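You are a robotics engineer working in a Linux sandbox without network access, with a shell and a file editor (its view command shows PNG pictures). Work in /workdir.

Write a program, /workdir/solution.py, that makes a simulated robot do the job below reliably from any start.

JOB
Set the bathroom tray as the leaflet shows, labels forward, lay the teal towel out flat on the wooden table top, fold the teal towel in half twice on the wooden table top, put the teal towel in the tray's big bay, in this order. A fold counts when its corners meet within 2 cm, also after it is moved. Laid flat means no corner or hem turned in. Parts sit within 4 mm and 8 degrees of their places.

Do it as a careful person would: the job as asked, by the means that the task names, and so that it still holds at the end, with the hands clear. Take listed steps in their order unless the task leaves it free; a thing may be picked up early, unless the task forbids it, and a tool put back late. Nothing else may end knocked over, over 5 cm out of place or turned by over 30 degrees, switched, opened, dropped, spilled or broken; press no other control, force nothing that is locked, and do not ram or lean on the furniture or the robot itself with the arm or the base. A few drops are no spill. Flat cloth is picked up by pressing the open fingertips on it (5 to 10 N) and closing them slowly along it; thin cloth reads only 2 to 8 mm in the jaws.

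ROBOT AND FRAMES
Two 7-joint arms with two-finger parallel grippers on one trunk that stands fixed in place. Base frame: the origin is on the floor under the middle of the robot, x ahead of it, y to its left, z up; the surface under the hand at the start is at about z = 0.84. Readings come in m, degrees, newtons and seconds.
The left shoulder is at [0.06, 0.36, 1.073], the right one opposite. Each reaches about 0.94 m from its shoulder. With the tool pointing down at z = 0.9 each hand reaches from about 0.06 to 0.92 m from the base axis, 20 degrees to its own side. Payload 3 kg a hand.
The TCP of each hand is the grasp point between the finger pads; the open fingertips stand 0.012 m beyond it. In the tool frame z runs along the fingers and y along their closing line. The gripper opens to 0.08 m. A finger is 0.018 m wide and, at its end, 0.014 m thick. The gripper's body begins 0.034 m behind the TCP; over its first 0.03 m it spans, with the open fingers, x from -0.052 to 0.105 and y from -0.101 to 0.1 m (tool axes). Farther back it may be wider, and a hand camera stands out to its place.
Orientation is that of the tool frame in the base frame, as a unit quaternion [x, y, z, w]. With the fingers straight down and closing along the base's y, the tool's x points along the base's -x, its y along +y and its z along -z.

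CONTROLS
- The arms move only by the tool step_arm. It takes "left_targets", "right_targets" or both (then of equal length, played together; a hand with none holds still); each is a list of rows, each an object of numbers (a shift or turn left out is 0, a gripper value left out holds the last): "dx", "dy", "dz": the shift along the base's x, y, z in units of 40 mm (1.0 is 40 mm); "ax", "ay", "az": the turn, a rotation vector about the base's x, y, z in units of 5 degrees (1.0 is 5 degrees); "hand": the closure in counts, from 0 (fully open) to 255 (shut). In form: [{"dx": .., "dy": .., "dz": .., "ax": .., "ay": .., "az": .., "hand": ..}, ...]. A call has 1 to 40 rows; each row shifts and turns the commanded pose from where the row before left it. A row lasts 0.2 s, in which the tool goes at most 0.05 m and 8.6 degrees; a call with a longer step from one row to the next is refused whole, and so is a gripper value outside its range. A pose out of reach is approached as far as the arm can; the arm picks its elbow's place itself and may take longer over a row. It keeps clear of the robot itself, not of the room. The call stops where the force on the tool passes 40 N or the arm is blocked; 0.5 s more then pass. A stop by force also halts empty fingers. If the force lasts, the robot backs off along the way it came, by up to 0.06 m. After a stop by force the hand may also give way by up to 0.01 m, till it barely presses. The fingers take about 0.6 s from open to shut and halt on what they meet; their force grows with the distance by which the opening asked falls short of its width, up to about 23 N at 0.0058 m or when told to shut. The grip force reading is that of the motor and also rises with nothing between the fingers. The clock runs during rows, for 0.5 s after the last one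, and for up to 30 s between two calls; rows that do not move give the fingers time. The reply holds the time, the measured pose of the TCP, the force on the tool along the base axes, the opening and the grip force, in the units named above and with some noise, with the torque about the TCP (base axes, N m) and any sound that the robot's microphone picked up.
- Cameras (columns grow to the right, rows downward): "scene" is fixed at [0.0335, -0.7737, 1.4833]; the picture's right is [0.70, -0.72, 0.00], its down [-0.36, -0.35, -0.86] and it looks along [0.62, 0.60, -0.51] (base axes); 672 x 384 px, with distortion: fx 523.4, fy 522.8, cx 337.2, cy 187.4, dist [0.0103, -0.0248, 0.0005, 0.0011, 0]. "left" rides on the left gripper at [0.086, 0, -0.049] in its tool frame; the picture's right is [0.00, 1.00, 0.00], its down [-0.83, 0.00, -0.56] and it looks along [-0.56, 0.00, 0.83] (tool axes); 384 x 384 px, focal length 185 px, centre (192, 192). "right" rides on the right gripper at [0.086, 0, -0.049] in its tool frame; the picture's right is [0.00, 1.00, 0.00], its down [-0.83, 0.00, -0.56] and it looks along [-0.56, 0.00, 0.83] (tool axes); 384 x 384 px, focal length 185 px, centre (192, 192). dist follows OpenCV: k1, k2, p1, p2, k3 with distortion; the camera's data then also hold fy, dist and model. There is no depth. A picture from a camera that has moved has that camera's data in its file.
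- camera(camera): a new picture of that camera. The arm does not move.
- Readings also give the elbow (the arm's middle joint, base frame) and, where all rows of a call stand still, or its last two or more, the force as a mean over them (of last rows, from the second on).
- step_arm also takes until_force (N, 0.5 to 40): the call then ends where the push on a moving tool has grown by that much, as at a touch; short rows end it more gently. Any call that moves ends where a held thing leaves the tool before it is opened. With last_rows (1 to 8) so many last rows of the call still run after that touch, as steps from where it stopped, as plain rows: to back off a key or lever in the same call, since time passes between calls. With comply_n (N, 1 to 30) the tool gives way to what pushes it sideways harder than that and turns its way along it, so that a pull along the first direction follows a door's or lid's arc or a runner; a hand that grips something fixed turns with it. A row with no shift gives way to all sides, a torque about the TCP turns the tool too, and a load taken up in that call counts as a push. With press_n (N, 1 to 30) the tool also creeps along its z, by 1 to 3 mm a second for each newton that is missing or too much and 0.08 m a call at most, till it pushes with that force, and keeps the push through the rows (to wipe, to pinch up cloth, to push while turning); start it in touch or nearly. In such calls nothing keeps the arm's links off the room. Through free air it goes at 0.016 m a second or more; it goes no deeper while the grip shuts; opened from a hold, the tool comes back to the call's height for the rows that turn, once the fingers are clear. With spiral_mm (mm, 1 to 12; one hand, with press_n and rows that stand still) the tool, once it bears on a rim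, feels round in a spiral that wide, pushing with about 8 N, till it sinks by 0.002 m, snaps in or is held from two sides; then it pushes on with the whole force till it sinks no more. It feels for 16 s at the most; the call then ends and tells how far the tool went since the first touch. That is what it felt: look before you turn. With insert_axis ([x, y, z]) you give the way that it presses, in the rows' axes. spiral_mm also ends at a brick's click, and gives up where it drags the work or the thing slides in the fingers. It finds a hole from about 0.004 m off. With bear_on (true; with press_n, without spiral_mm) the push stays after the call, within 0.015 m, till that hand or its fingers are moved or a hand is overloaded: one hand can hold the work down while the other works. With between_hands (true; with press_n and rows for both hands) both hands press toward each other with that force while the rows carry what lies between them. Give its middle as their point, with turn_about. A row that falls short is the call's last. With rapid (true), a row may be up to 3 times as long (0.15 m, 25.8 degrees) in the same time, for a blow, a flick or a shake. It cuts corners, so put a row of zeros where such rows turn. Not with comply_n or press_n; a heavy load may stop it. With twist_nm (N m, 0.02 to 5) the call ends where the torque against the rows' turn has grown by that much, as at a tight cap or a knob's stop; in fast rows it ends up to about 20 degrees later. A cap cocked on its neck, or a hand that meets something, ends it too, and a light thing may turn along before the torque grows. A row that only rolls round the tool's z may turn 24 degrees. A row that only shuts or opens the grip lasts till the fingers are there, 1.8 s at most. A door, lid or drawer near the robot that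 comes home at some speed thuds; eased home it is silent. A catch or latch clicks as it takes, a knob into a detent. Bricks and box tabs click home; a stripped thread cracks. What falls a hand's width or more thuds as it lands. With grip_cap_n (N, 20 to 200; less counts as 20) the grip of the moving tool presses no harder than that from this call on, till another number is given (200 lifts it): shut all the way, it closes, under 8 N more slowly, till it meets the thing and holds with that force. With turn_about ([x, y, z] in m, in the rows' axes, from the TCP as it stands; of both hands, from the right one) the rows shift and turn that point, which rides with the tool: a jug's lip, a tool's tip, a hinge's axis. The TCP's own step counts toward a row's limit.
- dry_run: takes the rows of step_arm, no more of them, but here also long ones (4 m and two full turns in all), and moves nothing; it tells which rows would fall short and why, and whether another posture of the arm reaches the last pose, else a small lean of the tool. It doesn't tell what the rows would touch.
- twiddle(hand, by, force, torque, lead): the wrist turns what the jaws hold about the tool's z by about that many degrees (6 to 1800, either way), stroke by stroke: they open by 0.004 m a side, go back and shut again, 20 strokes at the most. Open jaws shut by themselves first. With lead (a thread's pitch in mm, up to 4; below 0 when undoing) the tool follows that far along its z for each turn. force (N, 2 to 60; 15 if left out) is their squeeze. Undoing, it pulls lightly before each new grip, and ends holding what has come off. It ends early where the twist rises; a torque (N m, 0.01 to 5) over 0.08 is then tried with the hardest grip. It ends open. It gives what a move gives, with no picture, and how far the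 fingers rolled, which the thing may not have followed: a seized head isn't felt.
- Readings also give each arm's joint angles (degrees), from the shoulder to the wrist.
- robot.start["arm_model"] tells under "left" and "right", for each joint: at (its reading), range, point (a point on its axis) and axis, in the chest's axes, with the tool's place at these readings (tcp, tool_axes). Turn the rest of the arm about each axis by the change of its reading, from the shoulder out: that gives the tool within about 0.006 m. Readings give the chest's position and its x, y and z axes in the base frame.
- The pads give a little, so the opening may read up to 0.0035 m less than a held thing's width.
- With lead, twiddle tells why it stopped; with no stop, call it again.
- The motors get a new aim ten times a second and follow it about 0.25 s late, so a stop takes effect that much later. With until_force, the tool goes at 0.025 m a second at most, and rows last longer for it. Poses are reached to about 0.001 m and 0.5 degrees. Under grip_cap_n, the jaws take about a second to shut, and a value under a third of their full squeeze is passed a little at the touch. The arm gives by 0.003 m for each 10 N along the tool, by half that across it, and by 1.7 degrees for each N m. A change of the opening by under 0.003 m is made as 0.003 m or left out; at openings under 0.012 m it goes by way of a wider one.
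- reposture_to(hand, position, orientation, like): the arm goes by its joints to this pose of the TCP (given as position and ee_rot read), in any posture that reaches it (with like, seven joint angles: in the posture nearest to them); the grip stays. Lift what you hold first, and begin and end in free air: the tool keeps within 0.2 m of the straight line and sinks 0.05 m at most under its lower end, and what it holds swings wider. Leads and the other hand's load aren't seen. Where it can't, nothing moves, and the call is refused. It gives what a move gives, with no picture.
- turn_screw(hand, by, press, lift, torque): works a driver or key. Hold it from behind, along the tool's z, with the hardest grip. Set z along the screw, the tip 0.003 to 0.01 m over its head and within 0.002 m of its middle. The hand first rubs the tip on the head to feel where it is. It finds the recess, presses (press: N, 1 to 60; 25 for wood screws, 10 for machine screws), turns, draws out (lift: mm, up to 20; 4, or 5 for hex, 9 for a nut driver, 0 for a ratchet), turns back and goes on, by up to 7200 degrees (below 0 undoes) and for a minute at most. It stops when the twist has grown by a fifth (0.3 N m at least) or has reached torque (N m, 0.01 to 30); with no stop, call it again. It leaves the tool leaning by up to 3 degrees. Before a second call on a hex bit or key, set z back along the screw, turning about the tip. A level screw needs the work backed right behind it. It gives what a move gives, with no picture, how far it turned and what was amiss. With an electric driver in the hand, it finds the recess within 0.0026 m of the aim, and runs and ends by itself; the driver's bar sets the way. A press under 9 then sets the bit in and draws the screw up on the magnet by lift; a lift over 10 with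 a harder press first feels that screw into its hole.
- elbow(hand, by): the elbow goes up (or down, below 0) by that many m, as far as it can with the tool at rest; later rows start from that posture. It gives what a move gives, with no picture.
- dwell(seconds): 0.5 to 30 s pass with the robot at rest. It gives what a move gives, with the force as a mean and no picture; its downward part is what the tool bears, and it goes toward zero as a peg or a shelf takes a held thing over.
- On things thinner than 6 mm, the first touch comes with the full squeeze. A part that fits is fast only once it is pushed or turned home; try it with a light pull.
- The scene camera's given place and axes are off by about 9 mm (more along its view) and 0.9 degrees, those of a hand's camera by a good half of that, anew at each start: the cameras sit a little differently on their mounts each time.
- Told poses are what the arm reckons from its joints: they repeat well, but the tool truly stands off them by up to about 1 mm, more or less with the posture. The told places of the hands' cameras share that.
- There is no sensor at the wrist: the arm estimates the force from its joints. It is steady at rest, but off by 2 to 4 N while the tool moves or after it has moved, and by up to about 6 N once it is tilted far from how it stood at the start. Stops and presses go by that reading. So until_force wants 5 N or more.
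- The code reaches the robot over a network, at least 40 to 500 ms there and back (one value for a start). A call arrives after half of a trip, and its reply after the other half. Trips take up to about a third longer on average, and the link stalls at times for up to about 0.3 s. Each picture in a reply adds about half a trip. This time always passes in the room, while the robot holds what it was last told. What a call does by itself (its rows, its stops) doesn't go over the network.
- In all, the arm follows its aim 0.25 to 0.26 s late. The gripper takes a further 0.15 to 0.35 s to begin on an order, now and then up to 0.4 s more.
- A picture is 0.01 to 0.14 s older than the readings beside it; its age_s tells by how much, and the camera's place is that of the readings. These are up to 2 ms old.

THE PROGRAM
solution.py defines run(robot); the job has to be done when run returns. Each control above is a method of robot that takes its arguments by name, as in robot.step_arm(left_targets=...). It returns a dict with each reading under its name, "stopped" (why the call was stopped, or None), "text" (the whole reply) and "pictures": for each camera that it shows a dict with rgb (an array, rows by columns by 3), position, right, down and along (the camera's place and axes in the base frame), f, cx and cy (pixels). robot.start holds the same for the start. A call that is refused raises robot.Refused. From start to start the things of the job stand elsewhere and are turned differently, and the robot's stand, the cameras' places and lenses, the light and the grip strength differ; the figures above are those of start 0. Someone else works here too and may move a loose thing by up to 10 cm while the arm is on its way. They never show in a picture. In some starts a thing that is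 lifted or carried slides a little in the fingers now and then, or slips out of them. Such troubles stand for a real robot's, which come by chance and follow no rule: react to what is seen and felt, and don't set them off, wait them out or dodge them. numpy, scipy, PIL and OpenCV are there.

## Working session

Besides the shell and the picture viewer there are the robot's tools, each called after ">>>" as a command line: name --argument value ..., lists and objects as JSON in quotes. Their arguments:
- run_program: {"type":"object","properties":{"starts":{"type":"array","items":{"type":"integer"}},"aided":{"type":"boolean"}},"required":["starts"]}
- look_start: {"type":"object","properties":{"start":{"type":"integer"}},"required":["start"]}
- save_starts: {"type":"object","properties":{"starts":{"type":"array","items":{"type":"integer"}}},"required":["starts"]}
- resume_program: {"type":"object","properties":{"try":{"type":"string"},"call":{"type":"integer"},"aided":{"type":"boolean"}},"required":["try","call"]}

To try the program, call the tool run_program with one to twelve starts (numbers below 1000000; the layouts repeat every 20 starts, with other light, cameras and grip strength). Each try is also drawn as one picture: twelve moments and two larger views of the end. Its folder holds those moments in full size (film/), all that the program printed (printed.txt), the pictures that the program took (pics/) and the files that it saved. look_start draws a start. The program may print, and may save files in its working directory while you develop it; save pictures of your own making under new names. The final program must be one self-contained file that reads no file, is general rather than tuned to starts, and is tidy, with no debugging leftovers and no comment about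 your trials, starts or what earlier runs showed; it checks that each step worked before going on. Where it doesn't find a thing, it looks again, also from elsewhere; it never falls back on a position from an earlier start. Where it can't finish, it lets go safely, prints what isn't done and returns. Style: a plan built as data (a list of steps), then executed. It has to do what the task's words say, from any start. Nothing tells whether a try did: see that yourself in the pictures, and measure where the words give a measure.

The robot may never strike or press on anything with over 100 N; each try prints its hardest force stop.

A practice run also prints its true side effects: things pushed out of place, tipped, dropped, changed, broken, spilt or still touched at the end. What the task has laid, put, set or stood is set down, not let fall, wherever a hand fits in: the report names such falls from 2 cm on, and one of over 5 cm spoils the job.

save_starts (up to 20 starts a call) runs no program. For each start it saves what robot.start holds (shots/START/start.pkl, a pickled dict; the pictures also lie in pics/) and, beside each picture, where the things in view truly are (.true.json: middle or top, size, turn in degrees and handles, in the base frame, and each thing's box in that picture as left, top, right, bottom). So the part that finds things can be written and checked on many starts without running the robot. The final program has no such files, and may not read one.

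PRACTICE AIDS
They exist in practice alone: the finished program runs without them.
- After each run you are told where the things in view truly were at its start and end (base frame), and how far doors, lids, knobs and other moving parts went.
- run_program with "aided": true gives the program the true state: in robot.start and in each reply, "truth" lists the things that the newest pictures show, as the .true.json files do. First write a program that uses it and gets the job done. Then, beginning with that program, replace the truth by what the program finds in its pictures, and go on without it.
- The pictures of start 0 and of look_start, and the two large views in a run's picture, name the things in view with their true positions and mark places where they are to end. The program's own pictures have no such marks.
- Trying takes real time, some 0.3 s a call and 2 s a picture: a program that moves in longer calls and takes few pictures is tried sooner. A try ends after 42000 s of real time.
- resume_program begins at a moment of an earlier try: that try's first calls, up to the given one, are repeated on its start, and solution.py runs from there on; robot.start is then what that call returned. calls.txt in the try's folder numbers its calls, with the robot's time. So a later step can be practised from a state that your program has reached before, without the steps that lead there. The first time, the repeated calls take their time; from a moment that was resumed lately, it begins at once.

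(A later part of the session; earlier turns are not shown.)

```bash
cd /workdir; cat dev/tray.py
```

```text
REST = {"left": pose((0.34, 0.50), 1.18, -10.0), "right": pose((0.34, -0.50), 1.18, 10.0)}
LOOK_DOWN = (-34.0, 0.0)
# From where each camera looks at the tray: the TCP's place in the tray's frame, its height and its yaw.
TRAY_VIEWS = {"left": (((-0.04, 0.0), 1.08, 0.0), ((0.0, 0.03), 1.10, -100.0), ((0.03, -0.06), 1.10, -185.0)),
              "right": (((-0.03, -0.05), 1.09, 10.0), ((0.02, -0.06), 1.10, 130.0), ((-0.05, 0.05), 1.04, 80.0))}
# The yaws and heights from which the left camera faces the two edges of a label that is turned forward.
LABEL_VIEWS = ((65.0, 1.0), (-60.0, 1.08))
CARRY_GAP = 0.013
ASKEW_DOUBT = 0.12
RIGHTING_PITCHES = (0, 20, -20, 45, -45, -60, 68)
# The places of a three-cornered lattice round a seat, the nearest first.
NUDGES = np.array(sorted((a * towards(0.0) + b * towards(60.0) for a in range(-3, 4) for b in range(-3, 4)), key=np.linalg.norm)[1:37])


class Eyes:
    """Takes pictures with the hands' cameras and keeps what is known of the errors of their mounts."""

    def __init__(self, arms):
        self.arms = arms
        self.mounts = {}

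    def look(self, hand):
        picture = self.arms.call("camera", camera=hand)["pictures"][hand]
        return View(picture, self.arms.now[hand + "_position"], self.arms.axes(hand), self.arms.width(hand),
                    self.mounts.get(hand, np.zeros(6)))


@dataclass
class Hold:
    """A pose in which a hand holds a part, with the room that it takes and the loose parts that are in its way."""
    pose: np.ndarray
    sweep: np.ndarray
    blockers: list
    cost: float

    @property
    def burden(self):
        return self.cost + 3.0 * len(self.blockers)


@dataclass
class Transfer:
    """How a hand takes a part at one place and sets it down at another."""
    hand: str
    part: Part
    goal: np.ndarray
    take: Hold
    put: Hold
    cost: float
    slides: bool = False

    @property
    def blockers(self):
        return [part for part in PARTS if part in self.take.blockers + self.put.blockers]


def backed(p, distance=None):
    """The pose, drawn back along the fingers; by default till they are clear of what they held."""
    if distance is None:
        distance = 0.04 if np.linalg.norm(p[4:]) > 10.0 else 0.075
    return shifted(p, *(-tool_axes(p)[:, 2] * distance))


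def leaned_with(hand, p, place):
    """The pose of a hand that holds an upright part, when the part lies askew at this place instead."""
    turn = leaning(place[4:])
    return pose_of(place[:3] + turn @ (p[:3] - place[:3]), turn @ tool_axes(p), easy_yaw(hand, place, p[3]))


def part_block(part, place):
    if is_askew(place):
        frame = np.r_[place[:3], heading(place[4:])]
        corners = local(np.vstack(part.solids(place)), frame)
        low, size = corners.min(0), np.ptp(corners, axis=0)
        return block((*placed(np.array([low + size * (0.5, 0.5, 0.0)]), frame)[0], frame[3]), size, 0.005)
    return block(place, part.size, 0.005 if part.kind == "bar" else part.size[0] / 2)


class TraySetter:
    """Finds the tray and the parts, and sets each part into its seat."""

    def __init__(self, arms, eyes):
        self.arms, self.eyes = arms, eyes
        self.tray = self.first_tray = None
        self.places = {}
        self.unsure = set()
        self.busy = "right"
        self.way_back = []
        self.checked = False

    # What is where

    def on_tray(self, place):
        return np.r_[placed(np.array([place[:3]], float), self.tray)[0], place[3] + self.tray[3]]

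    def seat(self, part):
        return self.on_tray(part.seat)

    def is_on_strip(self, place):
        return local(place[:3], self.tray)[0, 1] > 0.06

    def is_racked(self, part):
        """Whether the part is a bottle that stands in a hole. Only a close look from both sides reads its label well there."""
        return part.kind == "bottle" and not is_askew(self.places[part]) and self.is_on_strip(self.places[part])

    def ground(self, xy):
        return TABLE + TRAY_FLOOR * (depth_inside(TRAY_OUTLINE, local(np.r_[xy[:2], 0.0], self.tray)[0]) > 0.0)

    def floor_under(self, part, xy):
        return self.seat(part)[2] if np.linalg.norm(xy[:2] - self.seat(part)[:2]) < 0.012 else self.ground(xy)

    def knows_all(self):
        return len(self.places) == len(PARTS)

    def is_seated(self, part, closely=False):
        """Whether the part sits as the job asks; or closely, with room left for errors of sight."""
        if is_askew(self.places[part]):
            return False
        error = self.places[part] - self.seat(part)
        turn = {"bottle": wrap(error[3]), "bar": wrap(error[3], 180.0)}.get(part.kind, 0.0)
        if closely:
            return np.linalg.norm(error[:3]) < (0.003 if part is SOAP else 0.0045) and abs(turn) <= 4.5
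        return np.linalg.norm(error[:3]) < 0.0055 and abs(turn) <= 7.0

    def blocks(self, without=(), tray=True):
        if self.tray is None:
            return []
        blocks = [block((*placed(np.array([at]), self.first_tray)[0], self.first_tray[3]), size, rounding)
                  for at, size, rounding in KEEP_OUT]
        blocks += [block(self.on_tray((*at, 0.0)), size) for at, size in TRAY_BLOCKS if tray]
        return blocks + [part_block(part, place) for part, place in self.places.items() if part not in without]

    def hidden(self, views, part, place=None):
        """For each view, the pixels of the other parts that may hide this one or be taken for it."""
        def matters(view, other, there):
            if place is None or other.colour == part.colour:
                return True
            nearer = np.linalg.norm(there[:2] - view.origin[:2]) < np.linalg.norm(place[:2] - view.origin[:2])
            return there[2] > place[2] + 0.002 or nearer and there[2] + other.height > place[2] + 0.4 * part.height + 0.015

        return [view.mask(*(corners for other, there in self.places.items() if other is not part and matters(view, other, there)
                            for corners in other.solids(there))) for view in views]

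    def fits(self, views, part, places, window):
        """For each rough place: the part's likeness there, the sharpness of its edges, its fitted place and what hides it."""
        for place in places:
            place = np.r_[place[:2], self.floor_under(part, place), place[3]]
            hidden = self.hidden(views, part, place)
            place, sharpness = fit_part(views, part, place, hidden, window)
            yield likeness(views, part, place, hidden), sharpness, place, hidden

    def adopt(self, views, part, fits, turn=None):
        """Takes the best fit for the part's place, if it is good enough. A label that is not seen keeps the given turn."""
        fits = [fit for fit in fits if fit[0] > 0.4 and fit[0] + fit[1] > 1.35]
        if not fits:
            return False
        place, hidden = max(fits, key=lambda fit: fit[0] + fit[1])[2:]
        if is_askew(place) and part.kind != "bar":
            place[3] = heading(place[4:])
        elif part.kind == "bottle":
            facing, seen = label_heading(views, part, place, hidden)
            place[3] = facing if seen or turn is None else turn
            for hole in map(self.seat, (ORANGE, GREEN, PINK)):
                if np.linalg.norm(place[:2] - hole[:2]) < 0.008:
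                    place[:2] = hole[:2]
        self.places[part] = place
        return True

    def locate(self, views, part, near, window=0.003):
        """Looks for the part within a window round this place; tells whether it was found."""
        return self.adopt(views, part, self.fits(views, part, [near], window), near[3])

    def search(self, views, part, last):
        """Looks for the part all over and where it last was, and askew too if it may have fallen; tells whether it was found."""
        chart, hidden = Chart(self.tray[:2] + (-0.19, -0.42), self.tray[:2] + (0.26, 0.135), 0.002), self.hidden(views, part)
        fits = list(self.fits(views, part, spot_part(views, part, chart, TABLE + 0.003, hidden), 0.012))
        if last is not None:
            fits += self.fits(views, part, [last], 0.003)
        if last is not None or all(like < 0.6 for like, *_ in fits):
            for place in spot_askew(views, part, chart, hidden):
                place, sharpness = fit_askew(views, part, place, hidden)
                if np.linalg.norm(place[4:]) > 12.0 or place[2] - self.floor_under(part, place) > 0.012:
                    fits.append((likeness(views, part, place, hidden), sharpness - ASKEW_DOUBT, place, hidden))
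        return self.adopt(views, part, fits)

    def confirm(self, hand, part):
        """Looks for the part at its known place, from where the hand is. A hand that leans far has no view of it, and goes by touch."""
        lean, known = np.linalg.norm(self.arms.pose(hand)[4:]), self.places[part]
        found = lean > 30.0 or self.locate([self.eyes.look(hand)], part, known, 0.012 if lean < 15.0 else 0.003)
        if self.is_racked(part):
            self.places[part][3] = known[3]
        return found

    # Moving about

    def use(self, hand):
        """Gets the other hand out of the way."""
        self.rest(other_than(hand))
        self.busy = hand

    def rest(self, hand):
        if self.arms.miss(hand, REST[hand])[0] > 0.01:
            self.go(hand, REST[hand], 0.08)
        self.arms.straighten(hand, ELBOW_UP)

    def park(self):
        for hand in (self.busy, other_than(self.busy)):
            self.rest(hand)

    def go(self, hand, goal, opening):
        way = route(hand, self.arms.pose(hand), goal, hand_points(max(opening, self.arms.width(hand))), self.blocks())
        if way is None:
            raise Setback(f"the {hand} hand has no free way")
        self.arms.travel({hand: way}, opening=opening, rest=1)
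        self.arms.check(hand, goal)

    def view_tray(self, hand):
        """Pictures of the tray from several sides; they give its place and the error of this camera's mount."""
        self.use(hand)
        views, known = [], self.tray
        if hand == "left":
            for xy in ((0.50, 0.06), (0.50, -0.15), (0.50, 0.27)):
                self.go(hand, in_reach(hand, pose(xy if self.tray is None else self.tray[:2] - (0.0, 0.05), 1.17, 0.0, LOOK_DOWN)), 0.08)
                views = [self.eyes.look(hand)]
                tray = spot_tray(views[0])
                if tray is not None:
                    break
            else:
                raise Setback("the tray was not found")
            self.tray = tray
            self.first_tray = tray if self.first_tray is None else self.first_tray
        for xy, z, yaw in TRAY_VIEWS[hand]:
            at = self.on_tray((*xy, 0.0, yaw))
            self.go(hand, in_reach(hand, pose(at, z, at[3])), 0.08)
            views.append(self.eyes.look(hand))
        if hand in self.eyes.mounts:
            tray = fit_tray(views, self.tray)[0]
            moved = np.linalg.norm((tray - known)[:2]) > 0.002 or abs(tray[3] - known[3]) > 0.8
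            self.tray = tray if moved else known
            return views
        tray, mount, met = fit_tray(views, self.tray, np.zeros(6))
        if met < 0.6:
            raise Setback("the tray's holes were not made out")
        self.tray, self.eyes.mounts[hand] = tray, mount
        if np.linalg.norm(tray[:2] - self.first_tray[:2]) < 0.02:
            self.first_tray = tray
        return views

    def survey(self):
        """Finds the tray and all the parts, if need be with the other camera too.

        Those that stood on the tray are first sought where it has taken them."""
        before = self.tray
        views, known = self.view_tray("left"), self.places
        for place in known.values():
            on_tray = local(place[:3], before)[0]
            if depth_inside(TRAY_OUTLINE, on_tray) > 0.0:
                place[:4] = self.on_tray((*on_tray, place[3] - before[3]))
        covered = [part for part, top in ((DISH, SOAP), (MUG, COVER)) if top in known and self.is_seated(top)]
        self.places = {part: known[part] for part in covered}
        try:
            for part in PARTS:
                if part in known and part not in (*covered, *self.unsure) and self.locate(views, part, known[part]) and self.is_racked(part):
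                    if abs(wrap(self.places[part][3] - known[part][3])) > 6.0:
                        self.unsure.add(part)
                    self.places[part][3] = known[part][3]
            for part in [part for part in PARTS if part not in self.places]:
                self.unsure.add(part)
                if not (self.search(views, part, known.get(part)) or self.search(self.view_tray("right"), part, known.get(part))):
                    raise Setback(f"the {part.name} was not found")
        finally:
            self.places = known | self.places
        for part in PARTS:
            if part in self.unsure and self.is_racked(part):
                self.inspect("left", part)
        self.unsure = {part for part, place in self.places.items() if is_askew(place)}

    # Planning

    def holds(self, hand, part, place, pitch, offsets, on_top=False):
        """The holds on the part at this place, by their yaw against its turn; on its top, the fingers are shut."""
        under = [other for other, there in self.places.items() if np.linalg.norm(there[:2] - place[:2]) < 0.01]
        loose = [other for other in self.places if other not in (part, *under) and not self.is_on_strip(self.places[other])]
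        fixed = self.blocks((part, *loose, *under), tray=not self.is_on_strip(place) or pitch != 0 or is_askew(place))
        points, found = hand_points(0.0) if on_top else hand_points(part.held, part.opening), {}
        z = place[2] + (part.top + FINGERTIP if on_top else part.grip)
        for offset in offsets:
            yaw = easy_yaw(hand, place, place[3] + offset)
            p = pose(place[:2] - 0.004 * int(pitch / 41) * towards(yaw), z, yaw, pitch * towards(yaw))
            if is_askew(place):
                p = leaned_with(hand, p, place)
            way = [p, (p + backed(p)) / 2, backed(p), shifted(p, dz=0.034)]
            if np.linalg.norm(p[4:]) > 72.0 or not all(reachable(hand, q) for q in way):
                continue
            sweep = np.vstack([q[:3] + points @ tool_axes(q).T for q in way])
            if sweep[:, 2].min() < self.ground(p) + 0.001:
                continue
            rooms = {other: clearance(sweep, [part_block(other, self.places[other])]) for other in loose}
            blockers = [other for other in loose if rooms[other] < 0.004]
            room = min([clearance(sweep, fixed)] + [rooms[other] for other in loose if other not in blockers])
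            if room >= 0.003:
                bend, turn = wrist_angles(hand, p)
                strain = abs(turn + 45.0) / 400 + max(abs(turn + 45.0) - 135.0, 0.0) / 20 + max(24.0 - bend, 0.0) / 12
                lean = np.linalg.norm(p[4:]) / 60 + 4.0 * abs(tool_axes(p)[2, 1])
                found[offset] = Hold(p, sweep, blockers, 4e4 * max(0.012 - room, 0.0) ** 2 + strain + lean)
< truncated lines 308-322 >
...t.kind != "bottle" or other == offset:
                    options.append(Transfer(hand, part, goal if is_askew(place) else np.r_[goal[:3], place[3] + turn], take, put, cost))
        return min(options, key=lambda option: option.cost, default=None)

    def onward(self, part):
        """The transfer that takes the part toward its seat.

        The scale leaves no room over the far holes: a bottle goes into the near hole first, and on with the hand leaning."""
        if part.kind != "bottle":
            return self.plan(part, self.seat(part), ("right", "left"))
        place, near_hole = self.places[part], self.seat(PINK)
        pitches = (0, 25, 35, 40, 45, 50) if self.is_on_strip(place) else (0,)
        if self.is_on_strip(place) and abs(wrap(place[3] - near_hole[3])) < 20.0:
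            transfer = self.plan(part, self.seat(part), HANDS, pitches)
            if transfer:
                return transfer
        if any(other is not part and np.linalg.norm(there[:2] - near_hole[:2]) < 0.01 for other, there in self.places.items()):
            raise Setback(f"the {part.name} cannot be brought to its hole any more")
        return self.plan(part, near_hole, HANDS, pitches, any_turn=True)

    def aside(self, part, needs=()):
        """A transfer of the part to a spot in or beside the bay where it is clear of the first need, and of the others if it can be."""
        others = [part_block(other, there) for other, there in self.places.items() if other is not part]
        spots = []
        for x, y in itertools.product(np.linspace(-0.09, 0.09, 7), (-0.19, *np.linspace(-0.10, 0.01, 5))):
            spot = self.on_tray((x, y, TRAY_FLOOR * (y > -0.15), part.seat[3]))
            rooms = [min(clearance(hold.sweep, [part_block(part, spot)]) for hold in (need.take, need.put)) for need in needs]
            elbow_room = clearance(placed(solid((part.outline, 0.01), (part.outline / 3, 0.01)), spot), others)
            if all(room >= 0.012 for room in rooms[:1]) and elbow_room >= 0.008:
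                cost = 2.0 * sum(room < 0.012 for room in rooms) + 2.5 * (y < -0.15) - 80 * elbow_room
                spots.append((cost + 4 * np.linalg.norm(spot[:2] - self.places[part][:2]), x, y, spot))
        hands = sorted(HANDS, key=lambda hand: hand != self.busy)
        pitches, count = (RIGHTING_PITCHES, 10) if is_askew(self.places[part]) else ((0,), 6)
        options = [(cost + transfer.cost, k, transfer) for k, (cost, _, _, spot) in enumerate(sorted(spots)[:count])
                   if (transfer := self.plan(part, spot, hands, pitches, any_turn=True))]
        return min(options)[2] if options else None

    def lay_out(self, part):
        """A transfer of a tall part that has tipped to the open table, where it lies with room to be stood up, or None."""
        others, options = self.blocks([part]), []
        for x, angle in itertools.product((-0.05, 0.0, 0.05) if part.is_tall else (), (0.0, 180.0)):
            foot = np.r_[(x, -0.205) + part.height / 2 * towards(angle), part.size[0] / 2, angle]
            goal = np.r_[self.on_tray(foot), 90.0 * towards(self.tray[3] + angle)]
            if clearance(np.vstack(part.solids(goal)), others) >= 0.012:
                options.append(self.plan(part, goal, HANDS, (-90, -70, 70, 90), any_turn=True))
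        return min(filter(None, options), key=lambda option: option.cost, default=None)

    def slide(self, part):
        """A slide under shut fingertips that frees a flat or tipped part from beside a wall, or None."""
        place, options, blocks = self.places[part], [], self.blocks([part])
        if part.is_tall and not is_askew(place):
            return None
        hand = min(HANDS, key=lambda hand: hand != self.busy)
        body = placed(solid(*((part.outline, z) for z in np.linspace(0.002, min(part.height, 0.075), 5))), place)
        rise = part.size[0] / 2 if part.is_tall else part.top - part.height / 2
        under_tips = np.r_[placed(np.array([[0.0, 0.0, part.height / 2]]), place)[0] + (0.0, 0.0, rise - part.top), place[3]]
        takes = self.holds(hand, part, under_tips, 0, range(0, 360, 30), on_top=True)
        for distance, angle in itertools.product((0.015, 0.03, 0.045), range(0, 360, 45)):
            shift = np.r_[distance * towards(self.tray[3] + angle), 0.0, 0.0]
            if clearance(body + shift[:3] / 2, blocks) < 0.001 or clearance(body + shift[:3], blocks) < 0.002:
                continue
            goal = np.r_[place[:4] + shift, place[4:]] if part.is_tall else np.r_[place[:2] + shift[:2], self.ground(place), place[3]]
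            gain = min((grip.burden + 20 * distance for pitch in ((-90, 90) if part.is_tall else (0,))
                        for grip in self.holds(hand, part, goal, pitch, part.offsets(180 if part.is_tall else 45)).values()),
                       default=30.0 - 100 * distance)
            for offset, put in self.holds(hand, part, under_tips + shift, 0, takes, on_top=True).items():
                options.append(Transfer(hand, part, goal, takes[offset], put, takes[offset].burden + put.burden + gain, slides=True))
        return min(options, key=lambda option: option.cost, default=None)

    def unblocked(self, transfer, later):
        """The transfer, or the one that first takes out of its way what is in it; None if that cannot be done."""
        for _ in range(3):
            if transfer is None or not transfer.blockers:
                return transfer
            blocker = transfer.blockers[0]
            transfer = self.aside(blocker, [transfer, *later]) or self.slide(blocker)
        return None

    def next_transfer(self, part):
        """What to move next so that the part gets into its seat: what has tipped, the part itself, or what is in the way."""
        tipped = [other for other in PARTS if is_askew(self.places[other])]
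        later = [transfer for other in (DISH, SOAP)
                 if not (other in (part, *tipped) or self.is_seated(other)) and (transfer := self.onward(other))]
        part, means = (tipped[0], (self.aside, self.lay_out, self.slide)) if tipped else (part, (self.onward, self.aside, self.slide))
        for plan in means:
            if transfer := self.unblocked(plan(part), later):
                return transfer
        raise Setback(f"no grip on the {part.name} was found")

    def way(self, transfer, take, put):
        """The poses by which the part, held at the first pose, comes to just over the second, or None."""
        part, place = transfer.part, self.places[transfer.part]
        start, over = (shifted(p, *(placed(np.array([[0.0, 0.0, part.sink * self.is_on_strip(at)]]), at)[0] - at[:3] + (0.0, 0.0, CARRY_GAP)))
                       for p, at in ((take, place), (put, transfer.goal)))
        if self.is_on_strip(place) and self.is_on_strip(transfer.goal):
            return [start, over]
        load = placed(solid(*((part.outline[::2], z) for z in (0.0, min(part.height, 0.07)))), place) - take[:3]
        stops = np.array([self.on_tray((x, y, 0.0, 0.0))[:2] for x in np.linspace(-0.135, 0.135, 7) for y in (0.08, 0.02, -0.045, -0.11)])
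        points, blocks = np.vstack([hand_points(part.held), load @ tool_axes(take)]), self.blocks([part])
        if is_askew(place):
            load, blocks = None, [*blocks, block(self.on_tray((0.0, 0.0, -0.1, 0.0)), (2.0, 2.0, 0.1 + TRAY_FLOOR))]
        way = route(transfer.hand, start, shifted(over, dz=0.004), points, blocks, load, stops)
        return way and [start, *way, over]

    # Doing

    def approach(self, wanted):
        """Brings a hand over what is to be moved next and makes sure of its place from there."""
        transfer, surveyed = self.next_transfer(wanted), False
        for _ in range(6):
            hand, part = transfer.hand, transfer.part
            if hand not in self.eyes.mounts:
                self.view_tray(hand)
            self.use(hand)
            self.go(hand, backed(transfer.take.pose), part.opening)
            if is_askew(self.places[part]):
                return transfer
            lost = not (self.confirm(hand, part) or surveyed)
            if lost:
                surveyed = True
                self.survey()
            before, transfer = transfer, self.next_transfer(wanted)
            change = transfer.take.pose - before.take.pose
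            if not lost and (transfer.hand, transfer.part) == (hand, part) and np.linalg.norm(change[:3]) < 0.012 and np.abs(change[3:]).max() < 35:
                return transfer
        raise Setback(f"the place of the {wanted.name} stays in doubt")

    def take(self, transfer):
        hand, part, at = transfer.hand, transfer.part, transfer.take.pose
        self.arms.move({hand: [backed(at, 0.04), backed(at, 0.028)]}, step=0.03)
        if self.arms.touch({hand: at}, 8):
            raise Setback(f"the fingers met something at the {part.name}")
        self.arms.grip([hand], [(part.opening + 2 * part.held) / 3, 0.0])
        if abs(self.arms.width(hand) - part.held) > 0.005:
            raise Setback(f"the {part.name} is not in the fingers")

    def carry(self, transfer):
        """Takes the part to just over its goal and returns the pose at which it will stand there."""
        hand, part, held_at = transfer.hand, transfer.part, self.arms.pose(transfer.hand)
        error = held_at - transfer.take.pose
        put = shifted(transfer.put.pose, *(error[:2] @ towards(held_at[3]) * towards(transfer.put.pose[3])), error[2])
        way = self.way(transfer, held_at, put)
        if way is None:
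            raise Setback(f"the {part.name} has no free way")
        self.way_back = [held_at, *way]
        self.arms.move({hand: way}, step=0.03, rest=1)
        self.arms.check(hand, way[-1])
        return put

    def tap(self, hand, at):
        """Lowers the shut fingertips till they touch, and tells how high over the pose that was."""
        self.arms.grip([hand], 0.0)
        self.arms.move({hand: shifted(at, dz=0.016)}, step=0.03)
        self.arms.touch({hand: shifted(at, dz=-0.005)}, 6)
        return self.arms.pose(hand)[2] - at[2]

    def withdraw(self, transfer):
        self.arms.move({transfer.hand: backed(transfer.put.pose)}, step=0.03)
        self.arms.grip([transfer.hand], transfer.part.opening)

    def drag(self, transfer):
        """Slides the part along under the shut fingertips."""
        hand, at = transfer.hand, transfer.take.pose
        self.tap(hand, at)
        self.arms.move({hand: self.arms.pose(hand) + transfer.put.pose - at}, step=0.005, press_n=6)
        self.places[transfer.part] = transfer.goal
        self.withdraw(transfer)

    def is_home(self, transfer):
        """Feels whether the dish, just set down, sits in its shallow pocket and not with one side on the rim."""
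        height = self.tap(transfer.hand, shifted(transfer.put.pose, dz=DISH.top + FINGERTIP - DISH.grip))
        self.withdraw(transfer)
        return height < 0.0025

    def lower(self, hand, put, start):
        """Lowers the part from so high over the pose till it touches, and tells how high that was."""
        here = self.arms.pose(hand)
        self.arms.move({hand: [shifted(here, dz=put[2] + start - here[2]), shifted(put, dz=start)]}, step=0.012)
        self.arms.touch({hand: shifted(put, dz=-0.002)}, 6)
        return self.arms.pose(hand)[2] - put[2]

    def set_down(self, transfer, put):
        """Sets the part down. Where it meets the rim of its seat, it is tried a little to each side in turn."""
        hand, part = transfer.hand, transfer.part
        sink = part.sink * self.is_on_strip(transfer.goal)
        heights, nudges = [self.lower(hand, put, sink + CARRY_GAP)], iter(0.0014 * NUDGES if part is DISH else 0.0022 * NUDGES[:18])
        start = heights[0] + 0.004 + sink * (sink < 0.015)
        while sink and min(heights) > 0.6 * sink and np.ptp(heights) < 0.6 * sink:
            nudge = next(nudges, None)
            if nudge is None:
                raise Setback(f"the {part.name} does not go into its place")
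            heights.append(self.lower(hand, shifted(put, *nudge), start))
        if heights[-1] > heights[0] and self.lower(hand, put, start) > heights[-1] - 0.6 * sink:
            raise Setback(f"the {part.name} has slid in the fingers")
        self.arms.grip([hand], [part.held + 0.004, part.opening])
        self.places[part], self.way_back = transfer.goal, []
        self.arms.move({hand: backed(self.arms.pose(hand))}, step=0.03, rest=1)

    def inspect(self, hand, part):
        """Tells whether the part is found where it was set down."""
        place, views = self.places[part], []
        if not self.is_racked(part):
            return self.confirm(hand, part)
        self.use("left")
        for yaw, z in sorted(LABEL_VIEWS, key=lambda view: abs(view[0] - self.arms.pose("left")[3])):
            yaw += self.tray[3]
            self.go("left", in_reach("left", pose(place[:2] - 0.05 * towards(yaw), z, yaw)), 0.08)
            views.append(self.eyes.look("left"))
        return self.locate(views, part, place)

    def let_go(self):
        """After a setback: puts back what the hand still holds and draws the hand clear."""
        hand, way, self.way_back = self.busy, self.way_back, []
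        if way and self.arms.width(hand) > 0.015:
            nearest = np.argmin([self.arms.miss(hand, p)[0] for p in way[1:]]) + 1
            self.arms.touch({hand: way[nearest:0:-1]}, 15, step=0.02)
            self.arms.touch({hand: way[0]}, 6)
        self.arms.grip([hand], min(max(self.arms.width(hand) + 0.012, 0.036), 0.08))
        if self.arms.pose(hand)[2] < 0.99:
            self.arms.move({hand: backed(self.arms.pose(hand))}, step=0.02, rest=1)

    def recover(self):
        self.let_go()
        self.survey()

    def set(self, part):
        """Sets the part into its seat."""
        home = True
        for _ in range(8):
            if home and self.is_seated(part, closely=True):
                return
            transfer = self.approach(part)
            all_upright = not self.unsure
            self.unsure.add(transfer.part)
            if transfer.slides:
                self.drag(transfer)
            else:
                self.take(transfer)
                self.set_down(transfer, self.carry(transfer))
            if transfer.part is DISH and self.is_seated(DISH):
                home = self.is_home(transfer)
            if all_upright and self.inspect(transfer.hand, transfer.part):
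                self.unsure.clear()
            else:
                self.survey()

    def check(self, parts):
        """Looks the tray over, sets again what has left its seat and parks the hands."""
        self.survey()
        for part in parts:
            if not self.is_seated(part):
                self.set(part)
        if "right" not in self.eyes.mounts:
            self.view_tray("right")
        self.park()
        self.checked = all(map(self.is_seated, parts))
```

```bash
cd /workdir; sed -n 305,325p dev/tray.py; cat dev/main.py; cat dev/t_turn.py; diff dev_bak_2330/tray.py dev/tray.py; diff dev_bak_2330/towel.py dev/towel.py
```

```text
                strain = abs(turn + 45.0) / 400 + max(abs(turn + 45.0) - 135.0, 0.0) / 20 + max(24.0 - bend, 0.0) / 12
                lean = np.linalg.norm(p[4:]) / 60 + 4.0 * abs(tool_axes(p)[2, 1])
                found[offset] = Hold(p, sweep, blockers, 4e4 * max(0.012 - room, 0.0) ** 2 + strain + lean)
        return found

    def plan(self, part, goal, hands, pitches=(0,), any_turn=False):
        """The best transfer of the part to the goal, or None."""
        place, options = self.places[part], []
        for (rank, hand), pitch in itertools.product(enumerate(hands), pitches):
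            takes = self.holds(hand, part, place, pitch, part.offsets(15))
            puts = self.holds(hand, part, goal, pitch, part.offsets(15) if takes else ())
            for (offset, take), (other, put) in itertools.product(takes.items(), puts.items()):
                turn = put.pose[3] - take.pose[3]
                cost = take.cost + put.cost + 1.0 * rank + 3.0 * len({*take.blockers, *put.blockers})
                cost += (abs(turn) + abs(take.pose[3] - self.arms.pose(hand)[3])) / 300
                if part.kind == "bottle":
                    cost += abs(abs(wrap(offset - 180)) - 45) / 120 + abs(wrap(other - offset)) / 10
                if any_turn or part.kind != "bottle" or other == offset:
                    options.append(Transfer(hand, part, goal if is_askew(place) else np.r_[goal[:3], place[3] + turn], take, put, cost))
        return min(options, key=lambda option: option.cost, default=None)



LEAFLET_ORDER = (ORANGE, GREEN, PINK, DISH, SOAP, MUG, COVER)
# A picture in which the geometry breaks down counts as a setback too.
SETBACKS = (Setback, ValueError, IndexError, cv2.error)


@dataclass
class Step:
    """A step of the job: how it is done, whether its result holds, and how the hands come free after a setback."""
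    name: str
    do: Callable
    holds: Callable
    recover: Callable
    tries: int


def make_plan(setter, folder):
    return [
        Step("find the tray and its parts", setter.survey, setter.knows_all, setter.let_go, 4),
        *(Step(f"set the {part.name}", partial(setter.set, part), partial(setter.is_seated, part), setter.recover, 5) for part in LEAFLET_ORDER),
        Step("check the tray", partial(setter.check, LEAFLET_ORDER), lambda: setter.checked, setter.recover, 4),
        Step("lay the towel flat", folder.lay_flat, folder.lies_flat, folder.let_go, 8),
        Step("fold the towel once", folder.fold_once, partial(folder.lies, STRIP), folder.let_go, 5),
        Step("fold the towel again", folder.fold_twice, partial(folder.lies, PACKET), folder.let_go, 5),
        Step("put the towel in the bay", folder.stow, folder.lies_stowed, folder.let_go, 5),
    ]


def execute(plan):
    """Does the steps in order and returns those that are left undone.

    After a setback it goes on from the last step whose result still holds."""
    index, shaken = 0, False
    while index < len(plan):
        try:
            if shaken:
                plan[index].recover()
                index, shaken = next((k + 1 for k in range(index, -1, -1) if plan[k].holds()), 0), False
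                continue
            plan[index].do()
            if not plan[index].holds():
                raise Setback("it did not come out right")
            print(f"done: {plan[index].name}")
            index += 1
        except SETBACKS as setback:
            print(f"setback: {plan[index].name}: {setback}")
            plan[index].tries -= 1
            shaken = True
            if plan[index].tries <= 0:
                break
    return plan[index:]


def run(robot):
    arms = Arms(robot)
    eyes = Eyes(arms)
    setter = TraySetter(arms, eyes)
    undone = execute(make_plan(setter, TowelFolder(arms, eyes, setter)))
    for finish in (*(step.recover for step in undone[:1]), setter.park):
        try:
            finish()
        except SETBACKS as setback:
            print(f"setback while clearing the hands: {setback}")
    print("not done: " + ", ".join(step.name for step in undone) if undone else "the job is done")
import sys,json,time
for f in 'core see find room tray'.split(): exec(open(f'/workdir/dev/{f}.py').read())
def one(L):
    TR={}
    for c in ['scene','right','left']:
        for t in json.load(open(f'/workdir/shots/{L}/pics/000_{c}.true.json'))['things']: TR[t['name']]=t
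    T=TraySetter(type('A',(),dict(pose=staticmethod(lambda h:REST[h]))),None); T.tray=T.first_tray=np.r_[np.array(TR['teal towel']['centre'][:2])+[-.006,.397],TABLE,0]; o='%2d %s'%(L,np.round(T.tray[:2],2))
    for part in (ORANGE,GREEN,PINK):
        o+=' |'
        for e in (-16,-12,-9,-6,6,9,12,16):
            T.places={p:T.seat(p) for p in PARTS}; T.places[part][3]+=e
            try: t=T.onward(part); o+=' %s%02.0f'%(t.hand[0],np.linalg.norm(t.take.pose[4:]))
            except Exception: o+=' ---'
    return o
import multiprocessing as mp
for o in mp.Pool(2).map(one,[0,2,3,5,7,10,14,16]): print(o)
103a104,107
>     def is_racked(self, part):
>         """Whether the part is a bottle that stands in a hole. Only a close look from both sides reads its label well there."""
>         return part.kind == "bottle" and not is_askew(self.places[part]) and self.is_on_strip(self.places[part])
> 
186,187c190,194
<         lean = np.linalg.norm(self.arms.pose(hand)[4:])
<         return lean > 30.0 or self.locate([self.eyes.look(hand)], part, self.places[part], 0.012 if lean < 15.0 else 0.003)
---
>         lean, known = np.linalg.norm(self.arms.pose(hand)[4:]), self.places[part]
>         found = lean > 30.0 or self.locate([self.eyes.look(hand)], part, known, 0.012 if lean < 15.0 else 0.003)
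>         if self.is_racked(part):
>             self.places[part][3] = known[3]
>         return found
258,264c265,271
<                 if part in known and part not in (*covered, *self.unsure) and self.locate(views, part, known[part]):
<                     # A label on the strip has been read from nearer by; from here only a large turn tells.
<                     if part.kind == "bottle" and self.is_on_strip(known[part]) and abs(wrap(self.places[part][3] - known[part][3])) < 9.0:
<                         self.places[part][3] = known[part][3]
<             for part in PARTS:
<                 last = known.get(part)
<                 if not (part in self.places or self.search(views, part, last) or self.search(self.view_tray("right"), part, last)):
---
>                 if part in known and part not in (*covered, *self.unsure) and self.locate(views, part, known[part]) and self.is_racked(part):
>                     if abs(wrap(self.places[part][3] - known[part][3])) > 6.0:
>                         self.unsure.add(part)
>                     self.places[part][3] = known[part][3]
>             for part in [part for part in PARTS if part not in self.places]:
>                 self.unsure.add(part)
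>                 if not (self.search(views, part, known.get(part)) or self.search(self.view_tray("right"), part, known.get(part))):
267a275,277
>         for part in PARTS:
>             if part in self.unsure and self.is_racked(part):
>                 self.inspect("left", part)
513c523
<         if part.kind != "bottle" or not self.is_on_strip(place):
---
>         if not self.is_racked(part):
11c11
< FIRST_FOLD_ENDS = {"left": (0.1435, 0.0385), "right": (0.1565, 0.0335)}
---
> FIRST_FOLD_ENDS = {"left": (0.1405, 0.0375), "right": (0.1565, 0.0335)}
482c482
<         end = pose(far_right - 0.0472 * along - 0.0408 * left_of(along), 0.0, start[3])
---
>         end = pose(far_right - 0.0457 * along - 0.0433 * left_of(along), 0.0, start[3])
```

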